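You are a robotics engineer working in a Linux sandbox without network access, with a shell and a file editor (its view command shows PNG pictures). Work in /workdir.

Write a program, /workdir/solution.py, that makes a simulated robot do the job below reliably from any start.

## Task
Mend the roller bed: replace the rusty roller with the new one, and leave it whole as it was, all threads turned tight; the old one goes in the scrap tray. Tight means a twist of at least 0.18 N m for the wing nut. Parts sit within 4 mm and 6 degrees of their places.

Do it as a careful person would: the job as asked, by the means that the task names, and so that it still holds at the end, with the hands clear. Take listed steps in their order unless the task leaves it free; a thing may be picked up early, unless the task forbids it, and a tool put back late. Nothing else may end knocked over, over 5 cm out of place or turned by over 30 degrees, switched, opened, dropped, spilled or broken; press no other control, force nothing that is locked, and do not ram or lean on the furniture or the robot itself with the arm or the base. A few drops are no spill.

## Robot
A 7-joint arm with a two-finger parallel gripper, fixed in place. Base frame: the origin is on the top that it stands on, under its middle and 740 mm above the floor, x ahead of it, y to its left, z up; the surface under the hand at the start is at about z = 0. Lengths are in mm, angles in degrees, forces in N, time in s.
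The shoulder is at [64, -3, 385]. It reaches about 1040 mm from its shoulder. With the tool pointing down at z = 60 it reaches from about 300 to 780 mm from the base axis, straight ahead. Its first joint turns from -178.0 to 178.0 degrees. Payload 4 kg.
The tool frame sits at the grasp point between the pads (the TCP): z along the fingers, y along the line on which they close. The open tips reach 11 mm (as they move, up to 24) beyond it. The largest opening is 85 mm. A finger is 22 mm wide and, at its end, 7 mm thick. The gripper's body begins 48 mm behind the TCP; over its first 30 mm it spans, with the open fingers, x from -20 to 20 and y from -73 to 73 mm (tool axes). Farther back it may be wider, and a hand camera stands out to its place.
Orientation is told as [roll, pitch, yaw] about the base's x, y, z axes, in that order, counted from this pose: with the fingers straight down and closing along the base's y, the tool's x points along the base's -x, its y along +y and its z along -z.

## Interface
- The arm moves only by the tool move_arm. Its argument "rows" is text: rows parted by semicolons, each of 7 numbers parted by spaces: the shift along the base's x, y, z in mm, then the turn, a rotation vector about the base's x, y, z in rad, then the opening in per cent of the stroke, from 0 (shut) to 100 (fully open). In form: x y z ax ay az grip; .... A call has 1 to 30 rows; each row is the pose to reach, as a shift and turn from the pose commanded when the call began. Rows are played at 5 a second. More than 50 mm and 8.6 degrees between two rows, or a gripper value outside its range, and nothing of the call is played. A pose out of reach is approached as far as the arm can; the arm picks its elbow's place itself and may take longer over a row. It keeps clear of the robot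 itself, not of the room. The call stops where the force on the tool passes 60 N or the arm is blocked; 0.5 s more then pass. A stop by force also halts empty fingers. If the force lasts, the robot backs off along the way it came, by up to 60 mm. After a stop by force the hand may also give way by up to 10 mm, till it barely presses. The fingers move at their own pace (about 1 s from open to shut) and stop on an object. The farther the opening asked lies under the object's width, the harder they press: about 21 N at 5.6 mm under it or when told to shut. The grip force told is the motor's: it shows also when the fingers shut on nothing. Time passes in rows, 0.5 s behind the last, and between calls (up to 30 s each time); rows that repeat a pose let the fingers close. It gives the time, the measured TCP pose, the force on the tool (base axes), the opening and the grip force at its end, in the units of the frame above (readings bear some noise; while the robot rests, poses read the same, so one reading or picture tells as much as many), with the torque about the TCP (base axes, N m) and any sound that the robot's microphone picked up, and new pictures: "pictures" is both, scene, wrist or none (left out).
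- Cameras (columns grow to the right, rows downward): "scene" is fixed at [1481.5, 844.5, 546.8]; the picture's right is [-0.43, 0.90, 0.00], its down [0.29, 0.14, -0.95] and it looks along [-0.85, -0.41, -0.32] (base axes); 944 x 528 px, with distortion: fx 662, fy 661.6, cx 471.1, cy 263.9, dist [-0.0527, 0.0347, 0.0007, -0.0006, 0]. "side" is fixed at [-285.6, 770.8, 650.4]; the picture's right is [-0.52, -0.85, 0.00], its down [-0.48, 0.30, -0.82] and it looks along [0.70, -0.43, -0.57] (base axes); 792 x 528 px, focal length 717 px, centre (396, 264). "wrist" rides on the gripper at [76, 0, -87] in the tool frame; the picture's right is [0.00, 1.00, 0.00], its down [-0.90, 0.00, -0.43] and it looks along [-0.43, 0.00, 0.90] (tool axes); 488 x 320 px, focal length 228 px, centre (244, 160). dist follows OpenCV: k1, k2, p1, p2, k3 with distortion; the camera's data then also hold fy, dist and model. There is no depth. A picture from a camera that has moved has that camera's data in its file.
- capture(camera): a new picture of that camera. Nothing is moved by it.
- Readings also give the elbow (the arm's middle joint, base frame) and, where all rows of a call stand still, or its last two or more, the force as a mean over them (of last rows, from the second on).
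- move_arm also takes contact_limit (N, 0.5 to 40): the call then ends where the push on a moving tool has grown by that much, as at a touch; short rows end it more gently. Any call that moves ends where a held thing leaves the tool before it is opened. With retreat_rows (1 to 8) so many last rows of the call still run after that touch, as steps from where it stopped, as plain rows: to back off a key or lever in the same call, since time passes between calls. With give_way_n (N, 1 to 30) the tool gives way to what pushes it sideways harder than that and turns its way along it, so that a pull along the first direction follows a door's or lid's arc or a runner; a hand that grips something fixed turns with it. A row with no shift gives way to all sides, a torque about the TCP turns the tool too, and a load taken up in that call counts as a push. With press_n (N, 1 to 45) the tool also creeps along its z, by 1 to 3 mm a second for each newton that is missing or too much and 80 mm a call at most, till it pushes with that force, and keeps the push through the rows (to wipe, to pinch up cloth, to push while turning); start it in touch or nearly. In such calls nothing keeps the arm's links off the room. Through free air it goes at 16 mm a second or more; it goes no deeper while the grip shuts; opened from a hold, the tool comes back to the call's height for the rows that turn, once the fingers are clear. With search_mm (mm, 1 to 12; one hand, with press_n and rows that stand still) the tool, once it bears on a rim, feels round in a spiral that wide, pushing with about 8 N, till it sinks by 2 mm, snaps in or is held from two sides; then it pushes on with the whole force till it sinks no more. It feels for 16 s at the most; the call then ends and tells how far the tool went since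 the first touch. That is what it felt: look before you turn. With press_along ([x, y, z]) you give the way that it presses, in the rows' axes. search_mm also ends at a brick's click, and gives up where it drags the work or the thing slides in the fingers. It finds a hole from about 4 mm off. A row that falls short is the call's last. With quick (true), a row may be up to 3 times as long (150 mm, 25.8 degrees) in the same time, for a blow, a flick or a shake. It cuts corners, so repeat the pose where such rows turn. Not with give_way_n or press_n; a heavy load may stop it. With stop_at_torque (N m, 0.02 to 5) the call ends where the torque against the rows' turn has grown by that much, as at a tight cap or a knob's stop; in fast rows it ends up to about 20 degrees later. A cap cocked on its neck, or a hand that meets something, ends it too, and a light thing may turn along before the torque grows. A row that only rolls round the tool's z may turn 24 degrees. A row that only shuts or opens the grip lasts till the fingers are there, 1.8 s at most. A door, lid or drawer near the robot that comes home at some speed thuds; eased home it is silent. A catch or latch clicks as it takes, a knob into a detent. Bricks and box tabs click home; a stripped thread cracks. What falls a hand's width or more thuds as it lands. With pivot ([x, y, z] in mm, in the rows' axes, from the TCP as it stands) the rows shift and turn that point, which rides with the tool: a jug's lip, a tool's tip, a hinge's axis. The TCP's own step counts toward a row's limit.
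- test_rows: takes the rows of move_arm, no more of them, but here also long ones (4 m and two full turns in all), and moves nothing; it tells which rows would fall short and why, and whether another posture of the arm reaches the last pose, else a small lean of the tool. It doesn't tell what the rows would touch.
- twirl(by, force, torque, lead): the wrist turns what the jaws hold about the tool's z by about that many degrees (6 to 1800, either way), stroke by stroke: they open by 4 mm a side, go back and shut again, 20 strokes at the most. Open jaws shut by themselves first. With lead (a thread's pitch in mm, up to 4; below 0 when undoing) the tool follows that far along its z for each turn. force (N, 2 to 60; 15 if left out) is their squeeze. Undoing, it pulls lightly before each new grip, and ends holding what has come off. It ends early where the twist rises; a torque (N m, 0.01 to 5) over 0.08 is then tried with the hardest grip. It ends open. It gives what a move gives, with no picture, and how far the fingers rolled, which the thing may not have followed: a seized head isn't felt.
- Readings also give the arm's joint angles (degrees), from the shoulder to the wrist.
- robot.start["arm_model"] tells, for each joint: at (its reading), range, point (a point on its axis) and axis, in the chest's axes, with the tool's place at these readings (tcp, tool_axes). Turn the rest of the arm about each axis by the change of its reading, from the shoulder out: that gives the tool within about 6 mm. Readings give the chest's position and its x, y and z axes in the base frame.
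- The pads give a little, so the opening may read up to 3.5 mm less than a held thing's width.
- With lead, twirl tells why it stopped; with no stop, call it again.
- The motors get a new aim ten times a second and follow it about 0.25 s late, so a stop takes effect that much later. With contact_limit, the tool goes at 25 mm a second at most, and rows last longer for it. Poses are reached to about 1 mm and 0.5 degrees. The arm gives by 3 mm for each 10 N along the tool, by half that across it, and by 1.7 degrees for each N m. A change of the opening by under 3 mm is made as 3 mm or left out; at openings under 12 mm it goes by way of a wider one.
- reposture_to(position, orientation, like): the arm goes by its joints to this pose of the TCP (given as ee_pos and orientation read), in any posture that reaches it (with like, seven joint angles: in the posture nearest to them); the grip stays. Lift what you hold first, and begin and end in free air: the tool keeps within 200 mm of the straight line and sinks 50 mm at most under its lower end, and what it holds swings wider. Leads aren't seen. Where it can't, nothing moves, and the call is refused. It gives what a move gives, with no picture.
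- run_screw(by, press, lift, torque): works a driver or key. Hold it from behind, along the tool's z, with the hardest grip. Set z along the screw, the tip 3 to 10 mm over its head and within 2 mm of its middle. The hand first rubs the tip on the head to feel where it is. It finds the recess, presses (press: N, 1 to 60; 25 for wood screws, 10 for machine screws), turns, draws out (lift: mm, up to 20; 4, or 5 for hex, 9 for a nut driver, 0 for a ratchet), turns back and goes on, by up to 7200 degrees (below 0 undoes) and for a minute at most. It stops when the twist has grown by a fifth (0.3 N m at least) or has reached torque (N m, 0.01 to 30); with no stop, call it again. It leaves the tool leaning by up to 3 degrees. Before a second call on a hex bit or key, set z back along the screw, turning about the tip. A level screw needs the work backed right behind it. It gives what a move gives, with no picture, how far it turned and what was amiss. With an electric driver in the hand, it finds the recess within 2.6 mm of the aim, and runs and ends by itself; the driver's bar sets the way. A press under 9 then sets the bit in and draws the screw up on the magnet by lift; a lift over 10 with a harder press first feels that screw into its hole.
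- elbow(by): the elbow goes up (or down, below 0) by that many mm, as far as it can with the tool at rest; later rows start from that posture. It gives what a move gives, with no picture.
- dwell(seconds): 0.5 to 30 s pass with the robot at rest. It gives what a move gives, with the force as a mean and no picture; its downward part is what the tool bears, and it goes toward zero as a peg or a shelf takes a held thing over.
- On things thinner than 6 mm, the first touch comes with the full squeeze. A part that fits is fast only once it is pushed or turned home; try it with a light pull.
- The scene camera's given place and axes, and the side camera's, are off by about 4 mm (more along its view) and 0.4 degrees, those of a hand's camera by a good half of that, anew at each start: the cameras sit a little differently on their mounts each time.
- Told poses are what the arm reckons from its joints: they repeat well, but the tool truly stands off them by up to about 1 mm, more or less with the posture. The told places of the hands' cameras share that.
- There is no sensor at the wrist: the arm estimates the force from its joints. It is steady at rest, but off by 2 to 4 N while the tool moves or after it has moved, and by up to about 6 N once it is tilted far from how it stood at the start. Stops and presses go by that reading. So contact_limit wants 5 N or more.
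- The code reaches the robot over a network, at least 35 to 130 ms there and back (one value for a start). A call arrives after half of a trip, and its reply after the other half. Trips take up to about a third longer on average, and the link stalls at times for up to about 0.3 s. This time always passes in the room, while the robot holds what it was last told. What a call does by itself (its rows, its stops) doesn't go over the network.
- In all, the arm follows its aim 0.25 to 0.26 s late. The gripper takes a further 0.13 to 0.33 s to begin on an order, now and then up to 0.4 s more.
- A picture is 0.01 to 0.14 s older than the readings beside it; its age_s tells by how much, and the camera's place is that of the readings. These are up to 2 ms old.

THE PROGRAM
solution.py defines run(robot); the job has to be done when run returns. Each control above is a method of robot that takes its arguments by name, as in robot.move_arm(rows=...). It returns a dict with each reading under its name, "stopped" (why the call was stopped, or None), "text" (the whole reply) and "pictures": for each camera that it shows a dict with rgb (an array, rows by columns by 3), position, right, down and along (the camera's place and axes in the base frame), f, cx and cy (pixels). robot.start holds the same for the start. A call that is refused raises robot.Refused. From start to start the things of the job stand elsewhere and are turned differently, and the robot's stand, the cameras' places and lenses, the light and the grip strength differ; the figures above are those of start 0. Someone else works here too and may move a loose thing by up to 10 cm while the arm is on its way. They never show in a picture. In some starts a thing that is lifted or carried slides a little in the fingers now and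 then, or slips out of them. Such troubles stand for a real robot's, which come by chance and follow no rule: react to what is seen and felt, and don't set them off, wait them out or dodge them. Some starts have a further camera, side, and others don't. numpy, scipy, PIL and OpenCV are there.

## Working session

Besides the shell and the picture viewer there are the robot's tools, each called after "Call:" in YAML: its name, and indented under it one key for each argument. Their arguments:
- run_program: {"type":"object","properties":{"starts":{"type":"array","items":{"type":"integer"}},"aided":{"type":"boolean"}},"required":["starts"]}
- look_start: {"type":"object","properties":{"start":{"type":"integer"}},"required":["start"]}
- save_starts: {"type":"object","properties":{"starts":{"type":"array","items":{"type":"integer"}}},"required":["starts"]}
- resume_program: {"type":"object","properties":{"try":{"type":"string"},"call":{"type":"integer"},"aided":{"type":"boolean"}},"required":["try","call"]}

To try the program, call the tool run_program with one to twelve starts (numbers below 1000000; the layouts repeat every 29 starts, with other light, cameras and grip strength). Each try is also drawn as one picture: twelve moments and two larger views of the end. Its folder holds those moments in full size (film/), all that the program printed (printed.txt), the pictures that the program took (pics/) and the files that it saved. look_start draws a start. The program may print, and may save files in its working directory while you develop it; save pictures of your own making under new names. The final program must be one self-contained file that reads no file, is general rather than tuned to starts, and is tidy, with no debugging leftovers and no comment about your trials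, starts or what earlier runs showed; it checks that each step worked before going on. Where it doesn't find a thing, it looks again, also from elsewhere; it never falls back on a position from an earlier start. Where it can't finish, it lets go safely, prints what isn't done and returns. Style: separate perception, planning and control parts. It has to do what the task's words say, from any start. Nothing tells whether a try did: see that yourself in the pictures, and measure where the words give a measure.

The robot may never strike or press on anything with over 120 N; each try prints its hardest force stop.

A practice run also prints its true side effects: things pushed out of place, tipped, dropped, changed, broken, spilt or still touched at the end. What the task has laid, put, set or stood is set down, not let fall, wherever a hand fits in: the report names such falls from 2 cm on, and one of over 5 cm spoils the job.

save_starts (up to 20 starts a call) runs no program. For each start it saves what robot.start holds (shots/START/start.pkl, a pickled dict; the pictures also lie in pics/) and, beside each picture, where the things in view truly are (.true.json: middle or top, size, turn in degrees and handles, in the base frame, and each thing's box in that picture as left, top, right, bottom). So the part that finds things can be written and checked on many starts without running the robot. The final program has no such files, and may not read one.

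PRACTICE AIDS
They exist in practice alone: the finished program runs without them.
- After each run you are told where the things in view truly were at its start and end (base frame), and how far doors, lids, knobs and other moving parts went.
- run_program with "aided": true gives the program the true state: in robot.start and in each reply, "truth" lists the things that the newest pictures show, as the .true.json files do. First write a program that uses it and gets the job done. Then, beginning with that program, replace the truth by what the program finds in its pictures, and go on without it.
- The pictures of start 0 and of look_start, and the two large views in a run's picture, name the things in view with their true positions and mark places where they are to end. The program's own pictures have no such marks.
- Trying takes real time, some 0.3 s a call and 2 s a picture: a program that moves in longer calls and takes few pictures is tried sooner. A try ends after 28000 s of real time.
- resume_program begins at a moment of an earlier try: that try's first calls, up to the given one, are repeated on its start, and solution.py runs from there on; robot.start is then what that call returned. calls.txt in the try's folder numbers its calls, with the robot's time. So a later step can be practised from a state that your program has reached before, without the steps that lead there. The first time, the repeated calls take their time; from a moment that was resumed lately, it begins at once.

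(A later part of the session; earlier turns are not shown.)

```bash
cd /workdir && sed -n 1,330p src/20_plan.py
```

```text
# ======================================================================================
# Planning: reach, room and paths
# ======================================================================================

TOOL_DOWN = np.diag([-1.0, 1.0, -1.0])
SHOULDER, UPPER_ARM, FOREARM, WRIST_TO_TCP = np.array([60.0, 0.0, 385.0]), 420.0, 314.0, 309.5
EASY_REACH, MOST_REACH, MOST_WRIST_ANGLE, MOST_WRIST_BEND, MOST_LEAN = 700.0, 722.0, 135.0, 115.0, 64.0
FAR_OUT = 730.0         # beyond this the arm brakes badly on its way down
HOVER, HIGH_UP = 45.0, 370.0
MOST_OFF_MIDDLE = 55.0  # a part that is held farther from its middle swings down in the fingers


def bearing(point):
    return float(np.degrees(np.arctan2(point[1] - SHOULDER[1], point[0] - SHOULDER[0])))


def hand_down(point, heading):
    """The tool pointing down, with its camera side toward `heading`."""
    return Pose(point, turn("z", heading + 180) @ TOOL_DOWN)


def wrist_angle(tool):
    """About how far the last joint stands from the middle of its range."""
    return wrap(tool.yaw - bearing(tool.p))


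def wrist_place(tool):
    """Where the wrist is as seen from the shoulder, and how near the robot's body lets it come there."""
    wrist = tool.backed(WRIST_TO_TCP).p
    return wrist - SHOULDER, float(np.interp(bearing(wrist), (45, 115, 150, 180), (262, 330, 330, 300)))


def wrist_joints(tool):
    """How the wrist stands while the elbow is up: its roll, its bend and the turn of the hand."""
    wrist = wrist_place(tool)[0]
    reach = np.linalg.norm(wrist)
    fold = np.arccos(np.clip((reach ** 2 + FOREARM ** 2 - UPPER_ARM ** 2) / (2 * reach * FOREARM), -1, 1))
    slope = np.degrees(np.arctan2(np.hypot(*wrist[:2]), -wrist[2]) - fold)
    R = (turn("z", bearing(wrist + SHOULDER)) @ turn("y", -slope) @ hand_down(wrist, 0).R).T @ tool.R
    return np.degrees([np.arctan2(R[1, 2], -R[0, 2]), np.arccos(np.clip(R[2, 2], -1, 1)), np.arctan2(R[2, 1], R[2, 0])])


def straightened(tool):
    """The hand brought upright by the shortest turn."""
    axis = np.cross(tool.R[:, 2], (0, 0, -1))
    return tool.swung(tool.p, Rotation.from_rotvec(axis / np.sinc(1 - tool.tilt / 180)).as_matrix())


def strain(tool):
    """How hard a pose is for the arm: 0 if easy, infinite if it is out of reach."""
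    wrist, least = wrist_place(tool)
    reach, out, angle = np.linalg.norm(wrist), np.hypot(*wrist[:2]), abs(wrist_angle(tool))
    if out < least or reach > MOST_REACH or angle > MOST_WRIST_ANGLE:
        return np.inf
    return 0.5 * max(0.0, reach - EASY_REACH) + 0.3 * max(0.0, least + 30 - out) + 0.5 * max(0.0, angle - 100)


def leans(tool):
    """Whether the hand leans so far that the arm, left to itself, would drop its elbow."""
    return tool.tilt < 160


def may_flip_wrist(tool):
    """Low near the base the wrist passes through its straight position; with the elbow aside it comes out flipped."""
    return np.hypot(*wrist_place(tool)[0][:2]) < 440 and tool.p[2] < 200


def within_reach(tool):
    """A pose, brought toward upright and shifted in or out as far as the arm needs."""
    while leans(tool) and wrist_joints(tool)[1] > MOST_WRIST_BEND:
        tool = tool.toward(straightened(tool), 0.02)
    wrist, least = wrist_place(tool)
    out = np.hypot(*wrist[:2])
    wanted = np.clip(out, least - 5, np.sqrt(max((MOST_REACH + 5) ** 2 - wrist[2] ** 2, least ** 2)))
    return tool.shifted(wrist * (1, 1, 0) * (wanted / out - 1))


SIGHT_LINE = Solids([Box((-3, -3, 15), (3, 3, 115), Pose((0, 0, 12), turn("y", 142)))])     # from the pads to the camera
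FOREARM_ROOM = Solids([Box.standing(170, 170, 100)])                                        # over the wrist


class World:
    """What is known of the work place."""

    def __init__(self):
        self.bed = self.bench = None
        self.fixed, self.things, self.blocked = list(STAND_BOXES), [], []

    def boxes(self, *without):
        return self.fixed + [box for thing in self.things if thing not in without for box in thing.boxes]

    def leeway(self, points):
        """How far points lie within the strip along the bed that the wrist keeps to. Tall things may stand behind the bench."""
        return 340 - np.abs(self.bed.local(points)[..., 1])

    def obstacles(self, *without):
        """All that the hand has to keep clear of, the bench top included."""
        return Solids(self.boxes(*without) + [Box.standing(4000, 4000, 0, foot=-100)])

    def room_map(self, boxes):
        """For each cell of the bench, how far it lies from the boxes and from the bed as a whole."""
        return self.bench.room_map(boxes + moved([Box.standing(GUIDE_SIZE[0], 2 * RAIL_Y, RAIL_TOP)], self.bed))

    def hazard_map(self, thing):
        """For each cell, the cost of carrying a thing a mm over it: least over bare bench far from its edge."""
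        over_others, bounce = (8.0, 70.0) if thing.kind.small else (2.0, 130.0)
        return 1 + over_others * (self.room_map(self.boxes(thing)) < 20) + 8 * ramp(self.bench.edge, bounce, 20)


def line(start, end, step=30.0):
    """Poses along a straight move."""
    count = int(max(1, np.ceil(start.distance(end) / step), np.ceil(start.angle(end) / 7)))
    return [start.toward(end, k / count) for k in range(1, count + 1)]


def arc(start, end, step=30.0, bulge=0.0):
    """Poses along a move around the shoulder that turns the wrist the way its range allows."""
    swing = wrap(bearing(end.p) - bearing(start.p))
    spin = swing + wrist_angle(end) - wrist_angle(start)

    def swung(pose, around, about):
        return Pose(SHOULDER + turn("z", around) @ (pose.p - SHOULDER), turn("z", about) @ pose.R)

    rest = swung(end, -swing, -spin)
    radius = max(np.linalg.norm((pose.p - SHOULDER)[:2]) for pose in (start, end))
    length = np.hypot(start.distance(rest), np.radians(swing) * radius) + 2.5 * abs(bulge)
    count = int(max(1, np.ceil(length / step), np.ceil((abs(spin) + start.angle(rest)) / 7)))
    aside = bulge * np.cross((0, 0, 1), end.p - start.p) / max(start.distance(end), 100)
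    return [within_reach(swung(start.toward(rest, t), swing * t, spin * t).shifted(aside * np.sin(np.pi * t)))
            for t in np.arange(1, count + 1) / count]


def sweep(start, end, step, bulge):
    """An arc; made with the hand upright if leaning would bend the wrist to its end, or near straight, where it flips."""
    poses = arc(start, end, step, bulge)
    if leans(start) or leans(end):
        bends = [wrist_joints(pose)[1] for pose in [start] + poses]
        if min(bends) < min(30, bends[0], bends[-1]) - 3 or max(bends) > max(110, bends[0], bends[-1]) + 3:
            first, last = straightened(start), straightened(end)
            poses = line(start, first) + arc(first, last, step, bulge) + line(last, end)
    return [within_reach(pose) for pose in poses]


def cheapest(options, *tests):
    """Of (cost, option) pairs, the one whose cost is least when the tests have added theirs; (inf, None) if none will do.

    The tests are dear, so each is put only to the option that is the cheapest so far.
    """
    queue = [(cost, index, 0) for index, (cost, _) in enumerate(options)]
    heapq.heapify(queue)
    while queue and queue[0][0] < np.inf:
        cost, index, passed = queue[0]
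        if passed == len(tests):
            return cost, options[index][1]
        heapq.heapreplace(queue, (cost + tests[passed](options[index][1]), index, passed + 1))
    return np.inf, None


def tightness(gap, least, easy):
    """The cost of a gap: 0 from `easy` on, infinite below `least`."""
    return np.inf if gap < least else 4.0 * max(0.0, easy - gap)


def plan_route(world, held, start, end, riding):
    """The legs of a low and free way from one pose to another: up, across and down; short ones if the hand leans far."""
    riding, obstacles, low = Solids(riding), world.obstacles(held), max(start.p[2], end.p[2])
    wanted = np.clip(min(riding.gap(start, obstacles), riding.gap(end, obstacles)) - 0.5, 4, 10)

    def across(height, bulge, step):
        return sweep(start.at_height(height), end.at_height(height), step, bulge)

    def extra(way):
        poses = [within_reach(start.at_height(way[0]))] + across(*way, 12)
        return 10 * tightness(min(riding.gap(pose, obstacles) for pose in poses), 0, wanted)

    detours = {bulge: 0.5 * abs(bulge) for bulge in (0, -25, 25, -50, 50, -100, 100)}
    if held:
        hazard = world.hazard_map(held)
        for bulge in detours:
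            points = np.array([pose.p for pose in [start.at_height(low)] + across(low, bulge, 12)])
            detours[bulge] += 0.3 * world.bench.at(hazard, points[1:]) @ np.linalg.norm(np.diff(points, axis=0), axis=1)
    _, way = cheapest([(rise + cost, (low + rise, bulge)) for rise in range(0, max(int(440 - low), 1), 10)
                       for bulge, cost in detours.items()], extra)
    if way is None:
        raise Blocked("there is no free way for the hand")
    top_start, top_end = start.at_height(way[0]), end.at_height(way[0])
    down = line(top_end, end, 30 if np.linalg.norm((end.p - SHOULDER)[:2]) < FAR_OUT else 6)
    legs = [(start, top_start, line(start, top_start)), (top_start, top_end, across(*way, 30)), (top_end, end, down)]
    legs = [[within_reach(pose) for pose in poses] for begin, finish, poses in legs if not begin.near(finish, 0.2, 0.1)]
    if min(start.tilt, end.tilt) < 135:
        legs = [leg[i:i + 4] for leg in legs for i in range(0, len(leg), 4)]
    return legs


def free_height(world, thing, pose):
    """How far over a pose a thing is free of all else, such as a stud that runs through it."""
    body, obstacles = Solids(thing.kind.boxes), world.obstacles(thing)
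    return next((height for height in np.arange(35.0, 140.0, 2.0) if body.gap(pose.raised(height), obstacles) > 5), HOVER)


def open_above(body, pose, obstacles):
    """Whether a body can come straight down to a pose."""
    return all(body.gap(pose.raised(height), obstacles) > 3 for height in (20, 45, 70, 95, 130))


def under_stand(kind, pose):
    """Whether a thing would catch under the plate of the robot's stand on its way up."""
    return Solids(kind.boxes).gap(pose.at_height(70), Solids(STAND_BOXES)) < 0


def plan_look(point, distance, heading, riding, obstacles):
    """A pose from which the hand camera sees a point, with the hand as near in line with `heading` as may be."""
    options, riding = [], Solids(riding)
    outward = turn("z", bearing(point))
    for spin, lean, more in itertools.product(range(-180, 180, 30), (0, -12, 12, -24, -36), (0, 40, 80, 130, 200)):
        axes = outward @ turn("y", lean) @ outward.T @ hand_down(point, heading + spin).R
        tool = Pose(point, axes).backed(distance + more)
        options.append((0.2 * abs(wrap(spin, 180)) + 0.02 * abs(wrist_angle(tool)) + 2 * abs(lean) + 0.5 * more + strain(tool), tool))
    return cheapest(options, lambda tool: tightness(riding.gap(tool, obstacles), 12, 12))[1]


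# ======================================================================================
# Planning: grips and places
# ======================================================================================

@dataclass
class Grip:
    """A way to take a thing: its pose, turned as its symmetry allows, and its pose in the tool's frame."""
    pose: Pose
    hold: Pose
    opening: float

    @property
    def tool(self):
        return self.pose @ self.hold.inverse()


def usual_hold(kind, flip=0, along=0.0, higher=0.0, pitch=0.0):
    """A thing's pose in the tool's frame; `flip` is 180 for the hand the other way round."""
    x, y, z = np.add(kind.grip, (along, 0, higher))
    return hand_down((-x if flip and kind.symmetric else x, y, z), flip).turned("y", pitch).inverse()


def leaning_holds(kind):
    """(cost, hold) for a toppled nut, with its wing tips in the lower corners of the pads.

    The hand leans one way to take it, and ends leaning the other way when the nut is to stand.
    It can lean less far to its camera's side.
    """
    holds = []
    for cost, flip, way, last_lean in ((0, 180, 1, 42), (40, 0, -1, 55)):
        tool = hand_down((0, 0, 0), flip).turned("y", way * (kind.standing.tilt - release_tilt(kind) - last_lean))
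        corner = np.array([-11.0 * way, 0, tip_reach(kind.width)])
        shift = -tool(corner + (3.5 * way, 0, -3.3))[0], 0, -tool(corner)[2]
        holds.append((cost, tool.shifted(shift).inverse()))
    return holds


def release_tilt(kind):
    """The tilt at which a toppled part is let go to stand up. One that is upside down gets only to its side in one go."""
    return max(30.0, kind.standing.tilt - (90 if kind.small else MOST_LEAN - 1))


def usual_opening(kind):
    return kind.width + (14 if kind.round else 18)


def rolled(kind, pose):
    """(cost, pose) for the poses of a thing that differ only by a roller's turn about its axis."""
    return [(1.5 * abs(roll), pose.turned("x", roll)) for roll in (range(-39, 40, 3) if kind.round else [0])]


def alike(kind, pose):
    """(cost, pose) for the poses in which a thing looks the same. Bars keep their way round if they can."""
    flips = [(0, pose)] + [(250 if kind in (GUIDE, BRIDGE) else 10, pose.turned("z", 180))] * kind.symmetric
    return [(cost + more, other) for cost, flipped in flips for more, other in rolled(kind, flipped)]


def unrolled(pose):
    """A frame turned upright about its x."""
    return pose.turned("x", -np.degrees(np.arctan2(pose.R[2, 1], pose.R[2, 2])))


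def level(kind, pose):
    """A thing's pose, without a roller's turn about its axis."""
    return unrolled(pose) if kind.round else pose


def hand_cost(tool, opening, obstacles):
    """The cost of bringing the open hand to a pose along its axis. Its boxes are generous, so at a pinch they may touch."""
    hand = Solids(hand_boxes(opening))
    room = min(hand.gap(tool.backed(back), obstacles) + 0.1 * back for back in (0, 15, 30, HOVER))
    return tightness(room, -2.5, 5.0) + 100 * max(0.0, 1.0 - room)


def pinching_cost(tool, width, opening, obstacles):
    """Infinite if the fingers would catch something else as they shut on a thing. A stud may run through its middle."""
    tip = tip_reach(width)
    swept = [Box((-11, side * 6, tip - 38), (11, side * opening / 2, tip)) for side in (-1, 1)]
    return tightness(Solids(swept).gap(tool, obstacles), -2.5, -2.5)


def leaning_cost(world, tool, obstacles):
    """The cost of leaning the hand far: for the room that the forearm needs and for the ranges of the wrist's joints."""
    wrist = tool.backed(WRIST_TO_TCP).p
    joints = np.unwrap([wrist_joints(at) for at in line(straightened(tool).raised(HOVER), tool)], period=360, axis=0)
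    return (tightness(FOREARM_ROOM.gap(Pose(wrist), obstacles), 0, 30) + tightness(world.leeway(wrist), 0, 60)
            + tightness(joints[:, 1].min(), 12, 30) + tightness(MOST_WRIST_BEND - joints[:, 1].max(), 0, 10)
            + tightness(185 - np.abs(joints).max(), 0, 35))


def taking_cost(world, kind, tool, opening, obstacles):
    """The cost of a tool pose for taking a thing, but for the arm's strain."""
    cost = pinching_cost(tool, kind.width, opening, obstacles) or hand_cost(tool, opening, obstacles)
    return cost + (leaning_cost(world, tool, obstacles) if cost < np.inf and tool.tilt < 150 and not kind.round else 0)


def usual_holds(kind, shifts):
    """(cost, hold) for the ways to hold a thing with the hand about upright."""
    return [(1.5 * abs(askew) + abs(along) * (1 if kind.round else 4) + higher * (2 if kind.round else 20) + 2.5 * abs(pitch),
             usual_hold(kind, flip, along, higher, pitch).turned("z", askew))
            for flip, askew, along, higher, pitch in itertools.product(
                (0, 180), (0, -15, 15, -30, 30) if kind is NUT else (0,), shifts,
                (0, 5) if kind.round else (0, 2.5), (0, -10, 10, -20, 20))]


def plan_grip(world, thing, onward):
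    """The best free grip of a thing, or None. `onward(hold)` is the cost of what is to follow."""
```

```bash
cd /workdir && sed -n 331,600p src/20_plan.py; cat src/30_control.py
```

```text
    kind, obstacles, options, later = thing.kind, world.obstacles(thing), [], {}
    holds = usual_holds(kind, (0,) if thing.seated else kind.shifts) + (leaning_holds(kind) if kind.upright is NUT else [])
    for cost, hold in holds:
        for more, pose in rolled(kind, thing.pose):
            tool = pose @ hold.inverse()
            more += strain(tool) + strain(tool.backed(HOVER)) + 250 * sum(tool.distance(other) < 24 for other in thing.tried)
            options += [(cost + more + 2 * less, Grip(pose, hold, usual_opening(kind) - less)) for less in (0, 4, 8)]

    def extra(grip):
        cost = taking_cost(world, kind, grip.tool, grip.opening, obstacles) + 60 * (SIGHT_LINE.gap(grip.tool, obstacles) < 0)
        if cost < np.inf and grip.hold not in later:
            later[grip.hold] = min(400.0, onward(grip.hold))
        return cost + later.get(grip.hold, 0.0)

    return cheapest(options, extra)[1]


def plan_setting(world, thing, hold, goal):
    """The cost and the pose, alike to `goal`, in which a held thing is best set down."""
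    obstacles, tool = world.obstacles(thing), hold.inverse()
    options = [(cost + strain(pose @ tool) + strain((pose @ tool).raised(70)), pose) for cost, pose in alike(thing.kind, goal)]
    return cheapest(options, lambda pose: hand_cost(pose @ tool, thing.kind.width + 10, obstacles))


def free_places(world, thing, kind, near, boxes, step, yaws):
    """(cost, level pose) for the places on the bench that have room for a thing and a short, safe way to them."""
    bench, room, hazard = world.bench, world.room_map(boxes), world.hazard_map(thing)
    centres = disc(world.bed.p, bench.REACH - 40, step)
    centres = centres[(bench.at(room, centres) > 15) & (bench.at(bench.edge, centres) > 20)]
    ways = near.p + (centres - near.p)[:, None] * np.linspace(0, 1, 24)[:, None]
    far = np.linalg.norm((centres - near.p)[:, :2], axis=1) * bench.at(hazard, ways).mean(1)
    far += STUD_TOP * bench.at(hazard, centres) + 2 * np.maximum(0, 80 - world.leeway(centres))
    poses = with_yaws(centres, near.yaw + yaws)
    half = np.max([box.points().max(0) for box in kind.boxes], 0)
    spine = placed(poses, grid(np.linspace(-1, 1, 13) * (half[0] - half[1] / 2), [0], [0]))
    spare_room, spare_edge = (bench.at(distances, spine).min(1) - half[1] for distances in (room, bench.edge))
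    bare = bench.at(bench.bare, spine).mean(1)
    costs = (np.add.outer(far, 0.6 * np.abs(yaws)).ravel()
             + 10 * np.maximum(0, 32 - spare_room) + 4 * np.maximum(0, 50 - spare_edge) + 400 * (1 - bare))
    fit = (spare_room > 7) & (spare_edge > 12) & (bare > 0.6)
    return [(cost, (*row, kind.lying_z)) for cost, row in zip(costs[fit], poses[fit])]


def places_on_bed(world, kind, near):
    """(cost, level pose) for a side guide that lies across the outer rollers, or the bridge across the guides."""
    poses = [Pose.flat(end * x, 0, 90, GUIDE_TOP) for x in range(55, 106, 10) for end in (-1, 1) if kind is BRIDGE]
    for first, last, shift in grid(range(-60, 61, 15), range(-60, 61, 15), range(-32, 33, 16)) if kind is GUIDE else ():
        yaw = np.degrees(np.arctan2(last - first, SLOTS_X[-1] - SLOTS_X[0]))
        poses.append(Pose.flat(0, (first + last) / 2, yaw, SLOT_Z + ROLLER_RADIUS) @ Pose((shift, 0, 0)))
    poses = [(300 + 2 * abs(wrap(pose.yaw, 90)), world.bed @ pose.turned("z", flip)) for pose in poses for flip in (0, 180)]
    return [(cost + pose.distance(near), (*pose.p[:2], pose.yaw, pose.p[2])) for cost, pose in poses]


def retaking_cost(world, kind, pose, obstacles, holds=None):
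    """The cost of taking a thing from a pose in one of some holds; by default with the hand upright."""
    tools = [(cost, pose @ hold.inverse()) for cost, hold in holds or [(0, usual_hold(kind, flip)) for flip in (0, 180)]]
    return cheapest([(cost + strain(tool) + strain(tool.raised(90)), tool) for cost, tool in tools],
                    lambda tool: taking_cost(world, kind, tool, usual_opening(kind) - 4, obstacles))[0]


def awkward_frame(thing):
    """However a thing is rolled: an upright frame in its middle, and its corners in that frame."""
    corners = thing.pose(thing.kind.boxes[0].points())
    frame = Pose(corners.mean(0), unrolled(thing.pose).R)
    return frame, frame.local(corners)


def plan_any_grip(world, thing):
    """A Grip from above, or None, for a thing that offers none of the usual ones. The thing may turn as the fingers shut."""
    kind, obstacles, (frame, corners), grips = thing.kind, world.obstacles(thing), awkward_frame(thing), []
    top = corners[:, 2].max()
    heights = np.maximum(top + np.array((-9, -3, 3, 6) if kind.round else (-2, 4, 11)), NUT.grip[2] - frame.p[2])
    shifts = (0, -4, 4, -8, 8) if kind.small else np.linspace(-0.65, 0.65, 13) * kind.reach
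    spots = [(along, height, kind.round and kind.width) for along in shifts for height in set(heights)]
    spots += [(end * (ROLLER_BODY / 2 + 21), heights[1], AXLE_WIDTH) for end in (-1, 1) if kind.round]
    for yaw, (along, height, width), pitch, roll in itertools.product(
            range(0, 360, 15 if kind.small else 180), spots, (0, -12, 12, -24, 24), (0, -12, 12)):
        tool = hand_down(turn("z", yaw) @ (along, 0, height), yaw).turned("y", pitch).turned("x", roll)
        width, tool = width or np.ptp(tool.local(corners)[:, 1]), frame @ tool
        cost = 40 * abs(along) / kind.reach + 3 * (height - heights.min()) + abs(pitch) + 3 * abs(roll) + strain(tool)
        cost += 60 * (abs(along) > MOST_OFF_MIDDLE) + 250 * sum(tool.distance(other) < 24 for other in thing.tried)
        grips += [(cost + 3 * less, (Grip(thing.pose, tool.inverse() @ thing.pose, width + 12 - less), width)) for less in (0, 7)]
    _, best = cheapest(grips, lambda option: pinching_cost(option[0].tool, option[1], option[0].opening, obstacles),
                       lambda option: hand_cost(option[0].tool, option[0].opening, obstacles))
    return best and best[0]


def can_lift(thing, grip):
    return abs(thing.pose.local(grip.tool.p)[0]) < MOST_OFF_MIDDLE and not under_stand(thing.kind, thing.pose)


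def plan_freeing(world, thing, grip):
    """The tool's pose, or None, for leaving a thing in the open. If it cannot be lifted, it is to be drawn there."""
    kind, obstacles, (frame, corners) = thing.kind, world.obstacles(thing), awkward_frame(thing)
    tool = (frame.inverse() @ grip.tool).raised(-corners[:, 2].min() - kind.lying_z)
    riding, start = Solids(hand_boxes(grip.opening) + moved(kind.boxes, grip.hold)), grip.tool.raised(3)
    least = min(riding.gap(start, obstacles), 2) - 0.5
    holds = [(abs(along), usual_hold(kind, flip, along)) for flip in (0, 180) for along in kind.shifts]

    def place_cost(place):
        pose = Pose.flat(*place)
        if strain(pose @ tool) == np.inf or under_stand(kind, pose):
            return np.inf
        return hand_cost(pose @ tool, grip.opening, obstacles) + 2 * retaking_cost(world, kind, pose, obstacles, holds)

    def way_cost(place):
        way = [] if can_lift(thing, grip) else line(start, (Pose.flat(*place) @ tool).raised(3), 8)
        return np.inf if any(riding.gap(at, obstacles) < least for at in way) else 0.0

    yaws = np.arange(-90, 91, 30 if kind.small else 10)
    _, place = cheapest(free_places(world, thing, kind, frame, world.boxes(thing) + world.blocked, 8, yaws), place_cost, way_cost)
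    return place and Pose.flat(*place) @ tool


def plan_parking(world, thing, near, holds):
    """The cost and the place on the bench, or None, where a thing in one of the holds is best set down.

    It leaves room for the others and for the hand at each of them.
    """
    kind, others = thing.kind, [other for other in world.things if other is not thing]
    waiting = [box for other in others if other.parking for box in moved(other.kind.boxes, other.parking)]
    hands = Solids([box for other in others if other.kind.width for pose in (other.pose, other.parking) if pose
                    for box in moved(finger_boxes(usual_opening(other.kind)), pose @ usual_hold(other.kind).inverse())])
    boxes = world.boxes(*([] if thing.seated else [thing])) + waiting + world.blocked
    obstacles, on_the_way = Solids(boxes), world.obstacles(*[other for other in world.things if other.seated], thing)
    body, hand = Solids(kind.boxes), Solids(hand_boxes(usual_opening(kind)))
    ridings = {hold: Solids(hand_boxes(kind.width) + moved(kind.boxes, hold)) for _, hold in holds}

    def tool_at(place, hold):
        return Pose.flat(*place) @ hold.inverse()

    @functools.lru_cache(maxsize=None)
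    def must_climb(x, y, yaw, hold):
        way = arc(near.at_height(STUD_TOP + 10) @ hold.inverse(), tool_at((x, y, yaw, STUD_TOP + 10), hold), 40)
        return any(ridings[hold].gap(at, on_the_way) < 5 for at in way)

    @functools.lru_cache(maxsize=None)
    def body_cost(place):
        pose = Pose.flat(*place)
        if body.gap(pose, hands) < 5 or not open_above(body, pose, obstacles):
            return np.inf
        return 2 * retaking_cost(world, kind, pose, obstacles, kind.small and leaning_holds(kind)) if kind.upright else 0.0

    def reach_cost(option):
        tool = tool_at(*option)
        return 2 * strain(tool) if strain(tool.raised(130)) < np.inf else np.inf

    def way_cost(option):
        (x, y, yaw, _), hold = option
        return 500 * (thing.seated and must_climb(x // 24 * 24 + 12, y // 24 * 24 + 12, yaw // 15 * 15 + 7.5, hold))

    def room_cost(option):
        tool = tool_at(*option)
        return 2 * tightness(min(hand.gap(at, obstacles) for at in (tool, tool.raised(HOVER))), 6, 20)

    step, yaws = (8, np.arange(-120, 121, 30 if kind is NUT else 7.5)) if thing.seated else (16, np.arange(-180, 180, 15))
    options = [(cost + more, (place, hold))
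               for cost, place in free_places(world, thing, kind, near, boxes, step, yaws) for more, hold in holds]
    cost, best = cheapest(options, reach_cost, way_cost, room_cost, lambda option: body_cost(option[0]))
    return cost, best and Pose.flat(*best[0])


def plan_waiting(world, bars, nuts):
    """Choose where the parts that are to come off the bed will wait; the long ones first, in the order that suits all best."""
    @functools.lru_cache(maxsize=None)
    def choose(order):
        """The cost and the places if the things choose in this order."""
        if not order:
            return 0.0, {}
        thing, (total, places) = order[-1], choose(order[:-1])
        for other in bars + nuts:
            other.parking = places.get(other)
        holds = [(8 * abs(pitch), usual_hold(thing.kind, flip, pitch=pitch)) for flip in (0, 180) for pitch in (0, -20, 20)]
        holds = [(cost + strain(thing.pose @ hold.inverse()), hold) for cost, hold in holds]
        cost, place = plan_parking(world, thing, thing.pose, [pair for pair in holds if pair[0] < np.inf])
        return total + cost, {**places, thing: place}

    _, order = cheapest([(choose(order)[0], order) for order in itertools.permutations(bars)],
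                        lambda order: choose(order + tuple(nuts))[0] - choose(order)[0])
    if order is None:
        raise Trouble("there is no room on the bench for the parts")
    for thing, place in choose(order + tuple(nuts))[1].items():
        thing.parking = place


def tipping_hold(kind, hold):
    """For a toppled part in the hand: where it will stand, in the tool's frame, if let go well past its tipping point."""
    down = unit(-kind.standing.R[2] * (1, 1, 0))
    spin = Rotation.from_rotvec(np.radians(release_tilt(kind)) * np.cross((0, 0, 1), down)).as_matrix()
    _, half_width, height = kind.upright.boxes[0].high
    return hold @ kind.standing @ Pose().swung(half_width * down, spin).raised(max(0.0, -height * spin[2, 2])).inverse()


def tipping_drop(kind, hold):
    """How far over the bench a toppled part still is when the leaning hand gets down to it."""
    hand = moved(hand_boxes(kind.width), tipping_hold(kind, hold).inverse())
    return max(0.0, -min(box.points()[:, 2].min() for box in hand))


def tipping_cost(kind, hold):
    """Infinite if a toppled part cannot be stood up in this hold."""
    if tipping_hold(kind, hold).tilt < 180 - MOST_LEAN:
        return np.inf
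    return tightness(-tipping_drop(kind, hold), -8 if kind.small or kind.upturned else -2, 0)


def drawn_back(tool):
    """A leaning hand, moved level away from what it held."""
    return tool.shifted(-30 * tool.R[:, 2] * (1, 1, 0))


def plan_tipping(world, thing, hold):
    """Where a toppled part in this hold is to stand up, and the tool's pose for that; None if there is no room."""
    kind, upright, boxes = thing.kind, thing.kind.upright, world.boxes(thing) + world.blocked
    near, obstacles = thing.pose @ kind.standing, Solids(boxes)
    body, hand = Solids(upright.boxes), Solids(hand_boxes(kind.width + 7))
    height = max(1.5, tipping_drop(kind, hold)) if kind.small else 0.0
    tools = [Pose.flat(0, 0, flip, height) @ tipping_hold(kind, hold.turned("z", flip)).inverse()
             for flip in (0, 180)[:1 + kind.symmetric]]

    def extra(option):
        pose = Pose.flat(*option[0])
        tool, over = pose @ option[1], 10.0 * (pose.p[2] > 0)
        cost = strain(tool) + strain(drawn_back(tool)) + strain(drawn_back(tool).raised(110))
        if cost == np.inf or body.gap(pose.raised(over), obstacles) < 7 or not open_above(body, pose, obstacles):
            return np.inf
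        cost += tightness(min(hand.gap(at.raised(up), obstacles) for at in (tool, drawn_back(tool)) for up in (over, HOVER)), 6, 20)
        if cost < np.inf:
            cost += leaning_cost(world, drawn_back(tool), obstacles)
        return cost + (retaking_cost(world, upright, pose, obstacles) if cost < np.inf else 0)

    places = places_on_bed(world, upright, near)
    if kind.small or not kind.upturned:     # the upturned bridge is held so low that a finger has to pass under it
        places += free_places(world, thing, upright, near, boxes, 12, np.arange(-180, 180, 10))
    _, best = cheapest([(cost, (row, tool)) for cost, row in places for tool in tools], extra)
    return best and (Pose.flat(*best[0]), Pose.flat(*best[0]) @ best[1])


def plan_scrapping(world, roller, hold, tray):
    """The cost and the pose in which a held roller is let go in the tray, as low as the leaning hand allows."""
    hand, body, tool = Solids(hand_boxes(roller.kind.width + 8)), Solids(ROLLER_BOXES), hold.inverse()
    obstacles, around, walls = world.obstacles(roller), Solids(world.boxes(roller, tray)), Solids(tray.boxes[:4])
    options = []
    for along, across, yaw in itertools.product((0, -8, 8, -16, 16, -22, 22), range(-32, 33, 8), (0, -10, 10)):
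        goal = tray.pose @ Pose.flat(along, across, yaw, TRAY_FLOOR + ROLLER_RADIUS)
        cost = abs(along) + 0.5 * abs(across) + 2 * abs(yaw) + tightness(body.gap(goal, walls), 2.5, 12)
        if cost < np.inf and open_above(body, goal, around):
            options += [(cost + more + strain(pose @ tool) + strain((pose @ tool).raised(HOVER)), pose)
                        for more, pose in alike(roller.kind, goal)]
    options = [(cost + 4 * lift, pose.raised(lift)) for cost, pose in options if cost < np.inf for lift in range(0, 18, 2)]
    return cheapest(options, lambda pose: tightness(hand.gap(pose @ tool, obstacles), 1.5, 3))


# ======================================================================================
# Control
# ======================================================================================

def tool_pose(reading):
    R = Rotation.from_euler("xyz", reading["orientation"], degrees=True).as_matrix()
    return Pose(reading["ee_pos"], R @ TOOL_DOWN)


class Arm:
    """Moves the tool to poses in the base frame. `pose` is where it is, `aim` where it was told to be."""

    STROKE, MOST_ROWS = 85.0, 30
    STILL = (np.zeros(3), np.zeros(3))

    def __init__(self, robot):
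        self.robot, self.mount = robot, np.zeros(6)
        self.note(robot.start)
        self.aim, self.samples = self.pose, 1
        self.opening = min(self.width, self.STROKE)

    def note(self, reading):
        self.reading, self.pose, self.joints = reading, tool_pose(reading), reading["joint angles"]
        self.width, self.lift, self.twist = reading["gripper_width"], reading["force"][2], reading["wrist_torque"][2]

    def call(self, control, **arguments):
        try:
            self.note(control(**arguments))
        except self.robot.Refused as refusal:
            raise Blocked(f"the robot refused a move ({refusal})") from refusal

    def play(self, steps, **options):
        """One call; steps are (shift, rotation vector) from the aim. True if the last one was reached."""
        grip = float(np.clip(100 * self.opening / self.STROKE, 0, 100))
        rows = ";".join(" ".join(f"{v:.4f}" for v in (*shift, *spin, grip)) for shift, spin in steps)
        self.call(self.robot.move_arm, rows=rows, **options)
        shift, spin = steps[-1]
        goal = Pose(self.aim.p + shift, Rotation.from_rotvec(spin).as_matrix() @ self.aim.R)
        stopped = self.reading["stopped"] or ""
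        arrived = not stopped and goal.near(self.pose, 10, 5)
        if "row's line" in stopped and np.any(shift):
            goal = self.aim.toward(goal, np.dot(self.pose.p - self.aim.p, shift) / np.dot(shift, shift))
            known = goal.near(self.pose, 3, 3)
        else:
            known = arrived and "out of reach" not in self.reading["text"]
        self.aim, self.samples = (goal, self.samples) if known else (self.pose, 1)
        return arrived

    def settle(self):
        """After a move through free air: let the measured pose correct what is known of the aim."""
        self.samples = min(self.samples + 1, 6)
        self.aim = self.aim.toward(self.pose, 1 / self.samples)

    def follow(self, poses, **options):
        """Pass through closely spaced poses. True if the last one was reached."""
        poses = list(poses)
        while poses:
            steps = []
            while poses and len(steps) < self.MOST_ROWS and (not steps or self.aim.angle(poses[0]) < 170):
                pose = poses.pop(0)
                steps.append((pose.p - self.aim.p, Rotation.from_matrix(pose.R @ self.aim.R.T).as_rotvec()))
            if not self.play(steps, **options):
                return False
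        return True

    def move(self, target):
        return self.follow(line(self.aim, target))

    def rise_to(self, height):
        """Go up if the tool is lower than this. True if it is about that high then."""
        if self.aim.p[2] < height - 5:
            self.move(within_reach(self.aim.at_height(height)))
        return self.aim.p[2] > height - 20

    def feel(self, target, force):
        """Move straight and slowly, stopping at a push of this force. True if the target was reached."""
        return self.follow(line(self.aim, target), contact_limit=force)

    def roll(self, degrees, rise=0.0, step=20.0, **options):
        """Turn the upright tool about its axis, anticlockwise from above. True if it got all the way."""
        count = int(np.ceil(abs(degrees) / step))
        return self.play([(np.array([0, 0, rise * t]), np.array([0, 0, np.radians(degrees * t)]))
                          for t in np.arange(1, count + 1) / count], **options)

    def seek_hole(self, force, spread):
        """Press down and feel round in a spiral till what is held sinks in."""
        self.play([self.STILL] * 2, press_n=force, search_mm=spread)
        self.aim, self.samples = self.pose, 0

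    def raise_elbow(self, within):
        """Bring the elbow within some degrees of the upright plane through the shoulder and the wrist."""
        for _ in range(4):
            if abs(self.joints[2]) > within:
                self.call(self.robot.elbow, by=100)

    def unwind(self):
        """Turn the upright hand to the middle of its range and bring the elbow up."""
        if abs(self.joints[6]) > 100:
            self.roll(-self.joints[6])
        self.raise_elbow(35)

    @property
    def wrist_flipped(self):
        return self.joints[5] < 0

    def reposture(self, tool):
        """Go by the joints to an upright pose of the tool, in the usual posture. The hand may swing out on the way."""
        orientation = Rotation.from_matrix(tool.R @ TOOL_DOWN.T).as_euler("xyz", degrees=True)
        like = [bearing(tool.p), 20, 0, 100, 0, 60, wrist_angle(tool)]
        self.call(self.robot.reposture_to, position=tool.p.tolist(), orientation=orientation.tolist(), like=like)
        self.aim, self.samples = self.pose, 1

    def set_opening(self, opening):
        """Drive the fingers to an opening and wait till they rest; returns their width."""
        self.opening = opening
        for _ in range(3):
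            before = self.width
            self.play([self.STILL])
            if abs(self.width - opening) < 3.5 or abs(self.width - before) < 0.3 or (opening == 0 and self.gripping):
                break
        return self.width

    @property
    def gripping(self):
        return self.reading["grip_force"] > 12

    def look(self):
        """What the hand camera sees past the fingers."""
        self.play([self.STILL], pictures="wrist")
        return View(self.reading["pictures"]["wrist"], self.mount).behind(moved(finger_boxes(self.width), self.pose), wholly=True)

    def fixed_views(self):
        """New pictures of the cameras in the room."""
        return [View(self.robot.capture(camera=name)["pictures"][name]) for name in self.robot.start["pictures"] if name != "wrist"]
```

```bash
cd /workdir && cat src/40_hand.py
```

```text
# ======================================================================================
# Skills: looking, taking and putting
# ======================================================================================

class Worker:
    """Handles things with the arm, checks each step and keeps the world up to date."""

    TOUCH, PUSH, PULL = 8.0, 12.0, 25.0
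    NUDGES = [(0, 0, 0), (0, 0, 0), (0.9, 0, 0), (-0.9, 0, 0), (0, 0.9, 0), (0, -0.9, 0), (0, 0, 0.5), (0, 0, -0.5),
              (1.8, 0, 0), (-1.8, 0, 0), (0, 1.8, 0), (0, -1.8, 0)]

    def __init__(self, arm, world):
        self.arm, self.world = arm, world
        self.held = self.hold = self.held_width = None

    # ---- moving ----

    @property
    def held_pose(self):
        return level(self.held.kind, self.arm.pose @ self.hold)

    def riding(self):
        return hand_boxes(self.arm.width) + (moved(self.held.kind.boxes, self.hold) if self.held else [])

    def take_hold(self, thing, hold):
        """Note that the fingers have shut on a thing, which lies at `hold` in the tool's frame."""
        self.held, self.hold, self.held_width = thing, hold, min(thing.kind.width, self.arm.width)

    def release(self):
        """Note that the held thing is out of the hand, and lies on the bench under it."""
        thing, pose = self.held, self.held_pose
        thing.pose, self.held = Pose.flat(*pose.p[:2], pose.yaw, thing.kind.lying_z), None
        return thing

    def check_hold(self):
        if self.held and self.arm.width < max(self.held_width - 5, 1.5):
            raise Lost(self.release())

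    def travel(self, target):
        for leg in plan_route(self.world, self.held, self.arm.aim, target, self.riding()):
            arrived = self.arm.follow(leg)
            self.check_hold()
            if not arrived:
                raise Blocked("the hand did not get through")
            self.arm.settle()
            if may_flip_wrist(self.arm.aim) and may_flip_wrist(target):
                self.arm.raise_elbow(12)
            elif leans(self.arm.aim):
                self.arm.raise_elbow(35)

    def mend_posture(self):
        """Undo a flip of the wrist, high over all things."""
        arm = self.arm
        if arm.wrist_flipped:
            arm.move(arm.aim.turned("z", arm.joints[6] - np.clip(arm.joints[6], -145, 145)))
            self.travel(within_reach(straightened(arm.aim).at_height(HIGH_UP)))
        if arm.wrist_flipped:
            arm.raise_elbow(35)
            arm.reposture(arm.pose)

    def feel(self, target, force):
        arrived = self.arm.feel(target, force)
        self.check_hold()
        return arrived

    def back_off(self):
        """Draw the hand back from what it is at; if it is not carrying anything, it opens first."""
        arm = self.arm
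        if not self.held and arm.opening == 0:
            arm.set_opening(min(arm.width + 12, Arm.STROKE))
        arm.feel(within_reach(arm.aim.raised(HOVER) if self.held else arm.aim.backed(HOVER)), self.PULL)

    # ---- looking ----

    def look_for(self, thing):
        """A view that heeds what all else that is known hides."""
        view = self.arm.look().behind(self.world.boxes(thing, self.held))
        self.check_hold()
        return view.behind(moved(self.held.kind.boxes, self.held_pose), wholly=True) if self.held else view

    def look_from(self, point, distance, heading, thing):
        """A view of a point from about this distance, or None if the hand cannot get there."""
        tool = plan_look(point, distance, heading, self.riding(), self.world.obstacles(self.held))
        if tool is None:
            return None
        try:
            self.travel(tool)
        except Blocked:
            self.mend_posture()
            return None
        return self.look_for(thing)

    def locate(self, thing):
        """Find a thing that is not where it was: from above that place, from higher up, then from all around."""
        kind, last, others = thing.kind.upright or thing.kind, thing.pose, Solids(self.world.boxes(thing))
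        first, close, spread = (190, 110, 20) if kind is NUT else (280, 190, 60)
        looks = [(last.p * (1, 1, 0), first, 170), (last.p * (1, 1, 0), 330, 300)]
        looks += [(self.world.bed(offset), first + 30, 220) for offset in grid((0, -260, 260), (-130, 190), [0])]
        if not self.held:
            self.arm.set_opening(Arm.STROKE)
        best = Sighting(FAINT, None, None)
        for point, distance, radius in looks:
            view = self.look_from(point, distance, last.yaw + 90, thing)
            seen = view and search_fallen([view], kind, point, radius, others)
            if seen and seen.quality > FAINT:
                views = [self.look_from(seen.pose.p, close, seen.pose.yaw + angle, thing) for angle in (90, 30)]
                seen = search_fallen([other for other in views if other] + [view], kind, seen.pose.p, spread, others)
                best = seen if seen and seen.quality > best.quality else best
            if best.quality > SURE:
                break
        if best.pose is None:
            raise Trouble(f"the {kind.name} is nowhere to be seen")
        turned = best.kind.symmetric and abs(wrap(best.pose.yaw - last.yaw)) > 90
        thing.kind, thing.pose, thing.lost = best.kind, level(best.kind, best.pose.turned("z", 180 * turned)), False
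        if thing.seat and self.in_seat(thing, thing.pose):
            thing.pose = thing.seat

    @staticmethod
    def in_seat(thing, pose):
        pose = level(thing.kind, pose.turned("z", 180 * (abs(wrap(pose.yaw - thing.seat.yaw)) > 90)))
        return pose.near(thing.seat, 5 if thing.kind.round else 3.5, 4)

    def confirm(self, thing, pose, distance, angle):
        """The exact pose of a thing that lies nearly as expected, or None.

        If a search has found it just where a close look had missed it, that look is a poor one, as in glare.
        """
        seen = recheck([self.look_for(thing)], thing.kind, pose)
        if seen and seen.near(pose, distance, angle):
            return seen
        found_again, thing.missed_at = thing.missed_at and thing.pose.near(thing.missed_at, 4, 4), thing.pose
        return pose if found_again else None

    def inspect(self):
        """See how the held thing lies in the fingers now. False if that is not clear; a Setback if it has tilted far."""
        kind, view = self.held.kind, self.arm.look()
        self.check_hold()
        hold = None if kind.upright else find_in_hand(view, self.arm.pose, kind, self.hold)
        before, self.hold = self.hold, hold or self.hold
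        if not kind.small and before.angle(self.hold) > 14:
            raise Setback(f"the {kind.name} has tilted in the fingers")
        return hold is not None

    # ---- taking ----

    def still_there(self, thing, grip, distance):
        """Look at a thing that is about to be taken, and correct the grip if it lies nearly as expected."""
        if thing.seated:
            return True
        seen = self.confirm(thing, grip.pose, distance, 30 if thing.kind.small else 6)
        if seen:
            grip.pose, thing.pose = seen, level(thing.kind, seen)
        return seen is not None

    def close_on(self, thing, grip):
        """Bring the hand to a grip, making sure that the thing is there, and shut the fingers; returns their width."""
        arm = self.arm
        arm.set_opening(grip.opening)
        self.travel(grip.tool.backed(HOVER))
        if not self.still_there(thing, grip, 7):
            raise Lost(thing)
        thing.tried += (grip.tool,)
        arm.move(grip.tool.backed(HOVER - 10))
        arm.feel(grip.tool, self.PUSH)
        if arm.pose.distance(grip.tool) > 3.5 or not self.still_there(thing, grip, 4):
            raise Lost(thing)
        return arm.set_opening(0)

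    def get_free(self, thing):
        """Carry or draw a thing that lies awkwardly into the open, if there is a way; it is then to be found anew."""
        arm, grip = self.arm, plan_any_grip(self.world, thing)
        end = grip and plan_freeing(self.world, thing, grip)
        if end is None:
            return
        if self.close_on(thing, grip) > 2:
            self.take_hold(thing, arm.pose.inverse() @ grip.pose)
            if not can_lift(thing, grip):
                self.feel(arm.aim.raised(3), self.PULL)
                self.feel(end.raised(3), self.PULL)
            elif self.feel(arm.aim.raised(HOVER), self.PULL):
                self.travel(end.raised(HOVER))
            self.touch_down(arm.aim.at_height(end.p[2]))
            self.release()
        raise Lost(thing)

    def take(self, thing, onward):
        """Grip a thing and lift it clear. `onward(hold)` is the cost of what is to follow."""
        grip = plan_grip(self.world, thing, onward)
        if grip is None or under_stand(thing.kind, thing.pose):
            self.get_free(thing)
        if grip is None:
            raise Trouble(f"the hand cannot get at the {thing.kind.name}")
        if not -3 < self.close_on(thing, grip) - thing.kind.width < 1.8:
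            raise Lost(thing)
        self.take_hold(thing, self.arm.pose.inverse() @ grip.pose)
        self.inspect()
        self.lift()
        thing.tried, thing.missed_at = (), None

    def lift(self):
        thing, start = self.held, self.arm.aim
        height, thing.pose = free_height(self.world, thing, thing.pose), copy.copy(thing.pose)
        for x, y, _ in self.NUDGES:
            if self.feel(start.shifted((x, y, height)), self.PULL):
                if not self.inspect():
                    self.feel(within_reach(self.arm.aim.raised(15)), self.PULL)
                return
            self.arm.move(self.arm.aim.raised(-2))
        self.arm.feel(start, self.TOUCH)
        self.held = None
        raise Lost(thing)

    # ---- putting ----

    def let_go(self, spare=10.0):
        """Open the fingers a little and draw the hand back; returns the pose in which the thing was left."""
        pose, thing = self.held_pose, self.release()
        self.arm.set_opening(thing.kind.width + spare)
        self.arm.move(within_reach(self.arm.aim.backed(HOVER)))
        return pose

    def hover_over(self, goal, height):
        """Bring the held thing over a goal; returns the pose, alike to the goal, that it is to take, or None."""
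        _, pose = plan_setting(self.world, self.held, self.hold, goal)
        if pose:
            self.travel((pose @ self.hold.inverse()).raised(height))
        return pose

    def touch_down(self, tool):
        """Lower the hand to about a pose, till it meets something."""
        for _ in range(3):
            if self.feel(tool.raised(-4), self.TOUCH) or self.arm.pose.p[2] < tool.p[2] + 1.5:
                return

    def park(self):
        """Set the held thing down on a free place of the bench."""
        thing = self.held
        if thing.parking and Solids(thing.kind.boxes).gap(thing.parking, Solids(self.world.boxes(thing))) < 4:
            thing.parking = None
        for _ in range(4):
            thing.parking = thing.parking or plan_parking(self.world, thing, self.held_pose, [(0, self.hold)])[1]
            if thing.parking is None:
                break
            pose = self.hover_over(thing.parking, HOVER)
            if pose:
                self.inspect()
                tool = pose @ self.hold.inverse()
                self.arm.move(tool.raised(HOVER - 5))
                self.touch_down(tool)
                self.inspect()
                if self.held_pose.p[2] < pose.p[2] + (12 if thing.kind.small else 5):
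                    self.let_go()
                    return
                self.feel(tool.raised(HOVER), self.PULL)
                self.world.blocked += moved(thing.kind.boxes, thing.parking)
            thing.parking = None
        raise Trouble(f"the {thing.kind.name} could not be set down")

    def stand_up(self, thing):
        """Take a part that lies on its side, lean the hand and let the part tip onto its foot."""
        arm, kind = self.arm, thing.kind
        self.take(thing, lambda hold: tipping_cost(kind, hold))
        if tipping_cost(kind, self.hold) == np.inf:
            thing.parking = None
            self.park()
            return
        plan = plan_tipping(self.world, thing, self.hold)
        if plan is None:
            raise Trouble(f"there is no room to stand the {kind.name} up")
        place, tool = plan
        self.travel(tool.raised(HOVER))
        if kind.small:
            self.feel(tool, self.TOUCH)
        else:
            self.touch_down(tool)
        self.release()
        thing.kind, thing.pose = kind.upright, place
        arm.set_opening(kind.width + 7)
        arm.feel(drawn_back(arm.aim).raised(2), self.PULL)
        arm.feel(within_reach(arm.aim.raised(HOVER)), self.PULL)
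        self.locate(thing)

    def insert(self):
        """Lower the held part into its seat on the bed and let it go there."""
        thing = self.held
        height = above = free_height(self.world, thing, thing.seat)
        pose = self.hover_over(thing.seat, height + 3)
        if pose is None:
            raise Setback(f"the {thing.kind.name} cannot be fitted as it is held")
        for x, y, yaw in self.NUDGES:
            self.inspect()
            tool = (pose @ Pose.flat(x, y, yaw)) @ self.hold.inverse()
            self.feel(tool.raised(above), self.PULL)
            self.feel(tool.raised(-4), self.PUSH)
            self.inspect()
            above = self.held_pose.p[2] - pose.p[2]
            if above < 2.5:
                thing.pose = self.let_go()
                return
            above += 4
            self.feel(self.arm.aim.raised(4), self.PULL)
        self.feel((pose @ self.hold.inverse()).raised(height - HOVER), self.PULL)
        raise Setback(f"the {thing.kind.name} does not go into its seat")

    def see_again(self, thing):
        """Where a thing that has just been let go is seen to lie."""
        pose, quality = fit_edges([self.arm.look()], thing.kind.outline, thing.pose, (4, 4, 4, 0, 2, 2))
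        if quality < 0.55:
            raise Lost(thing)
        return pose
```

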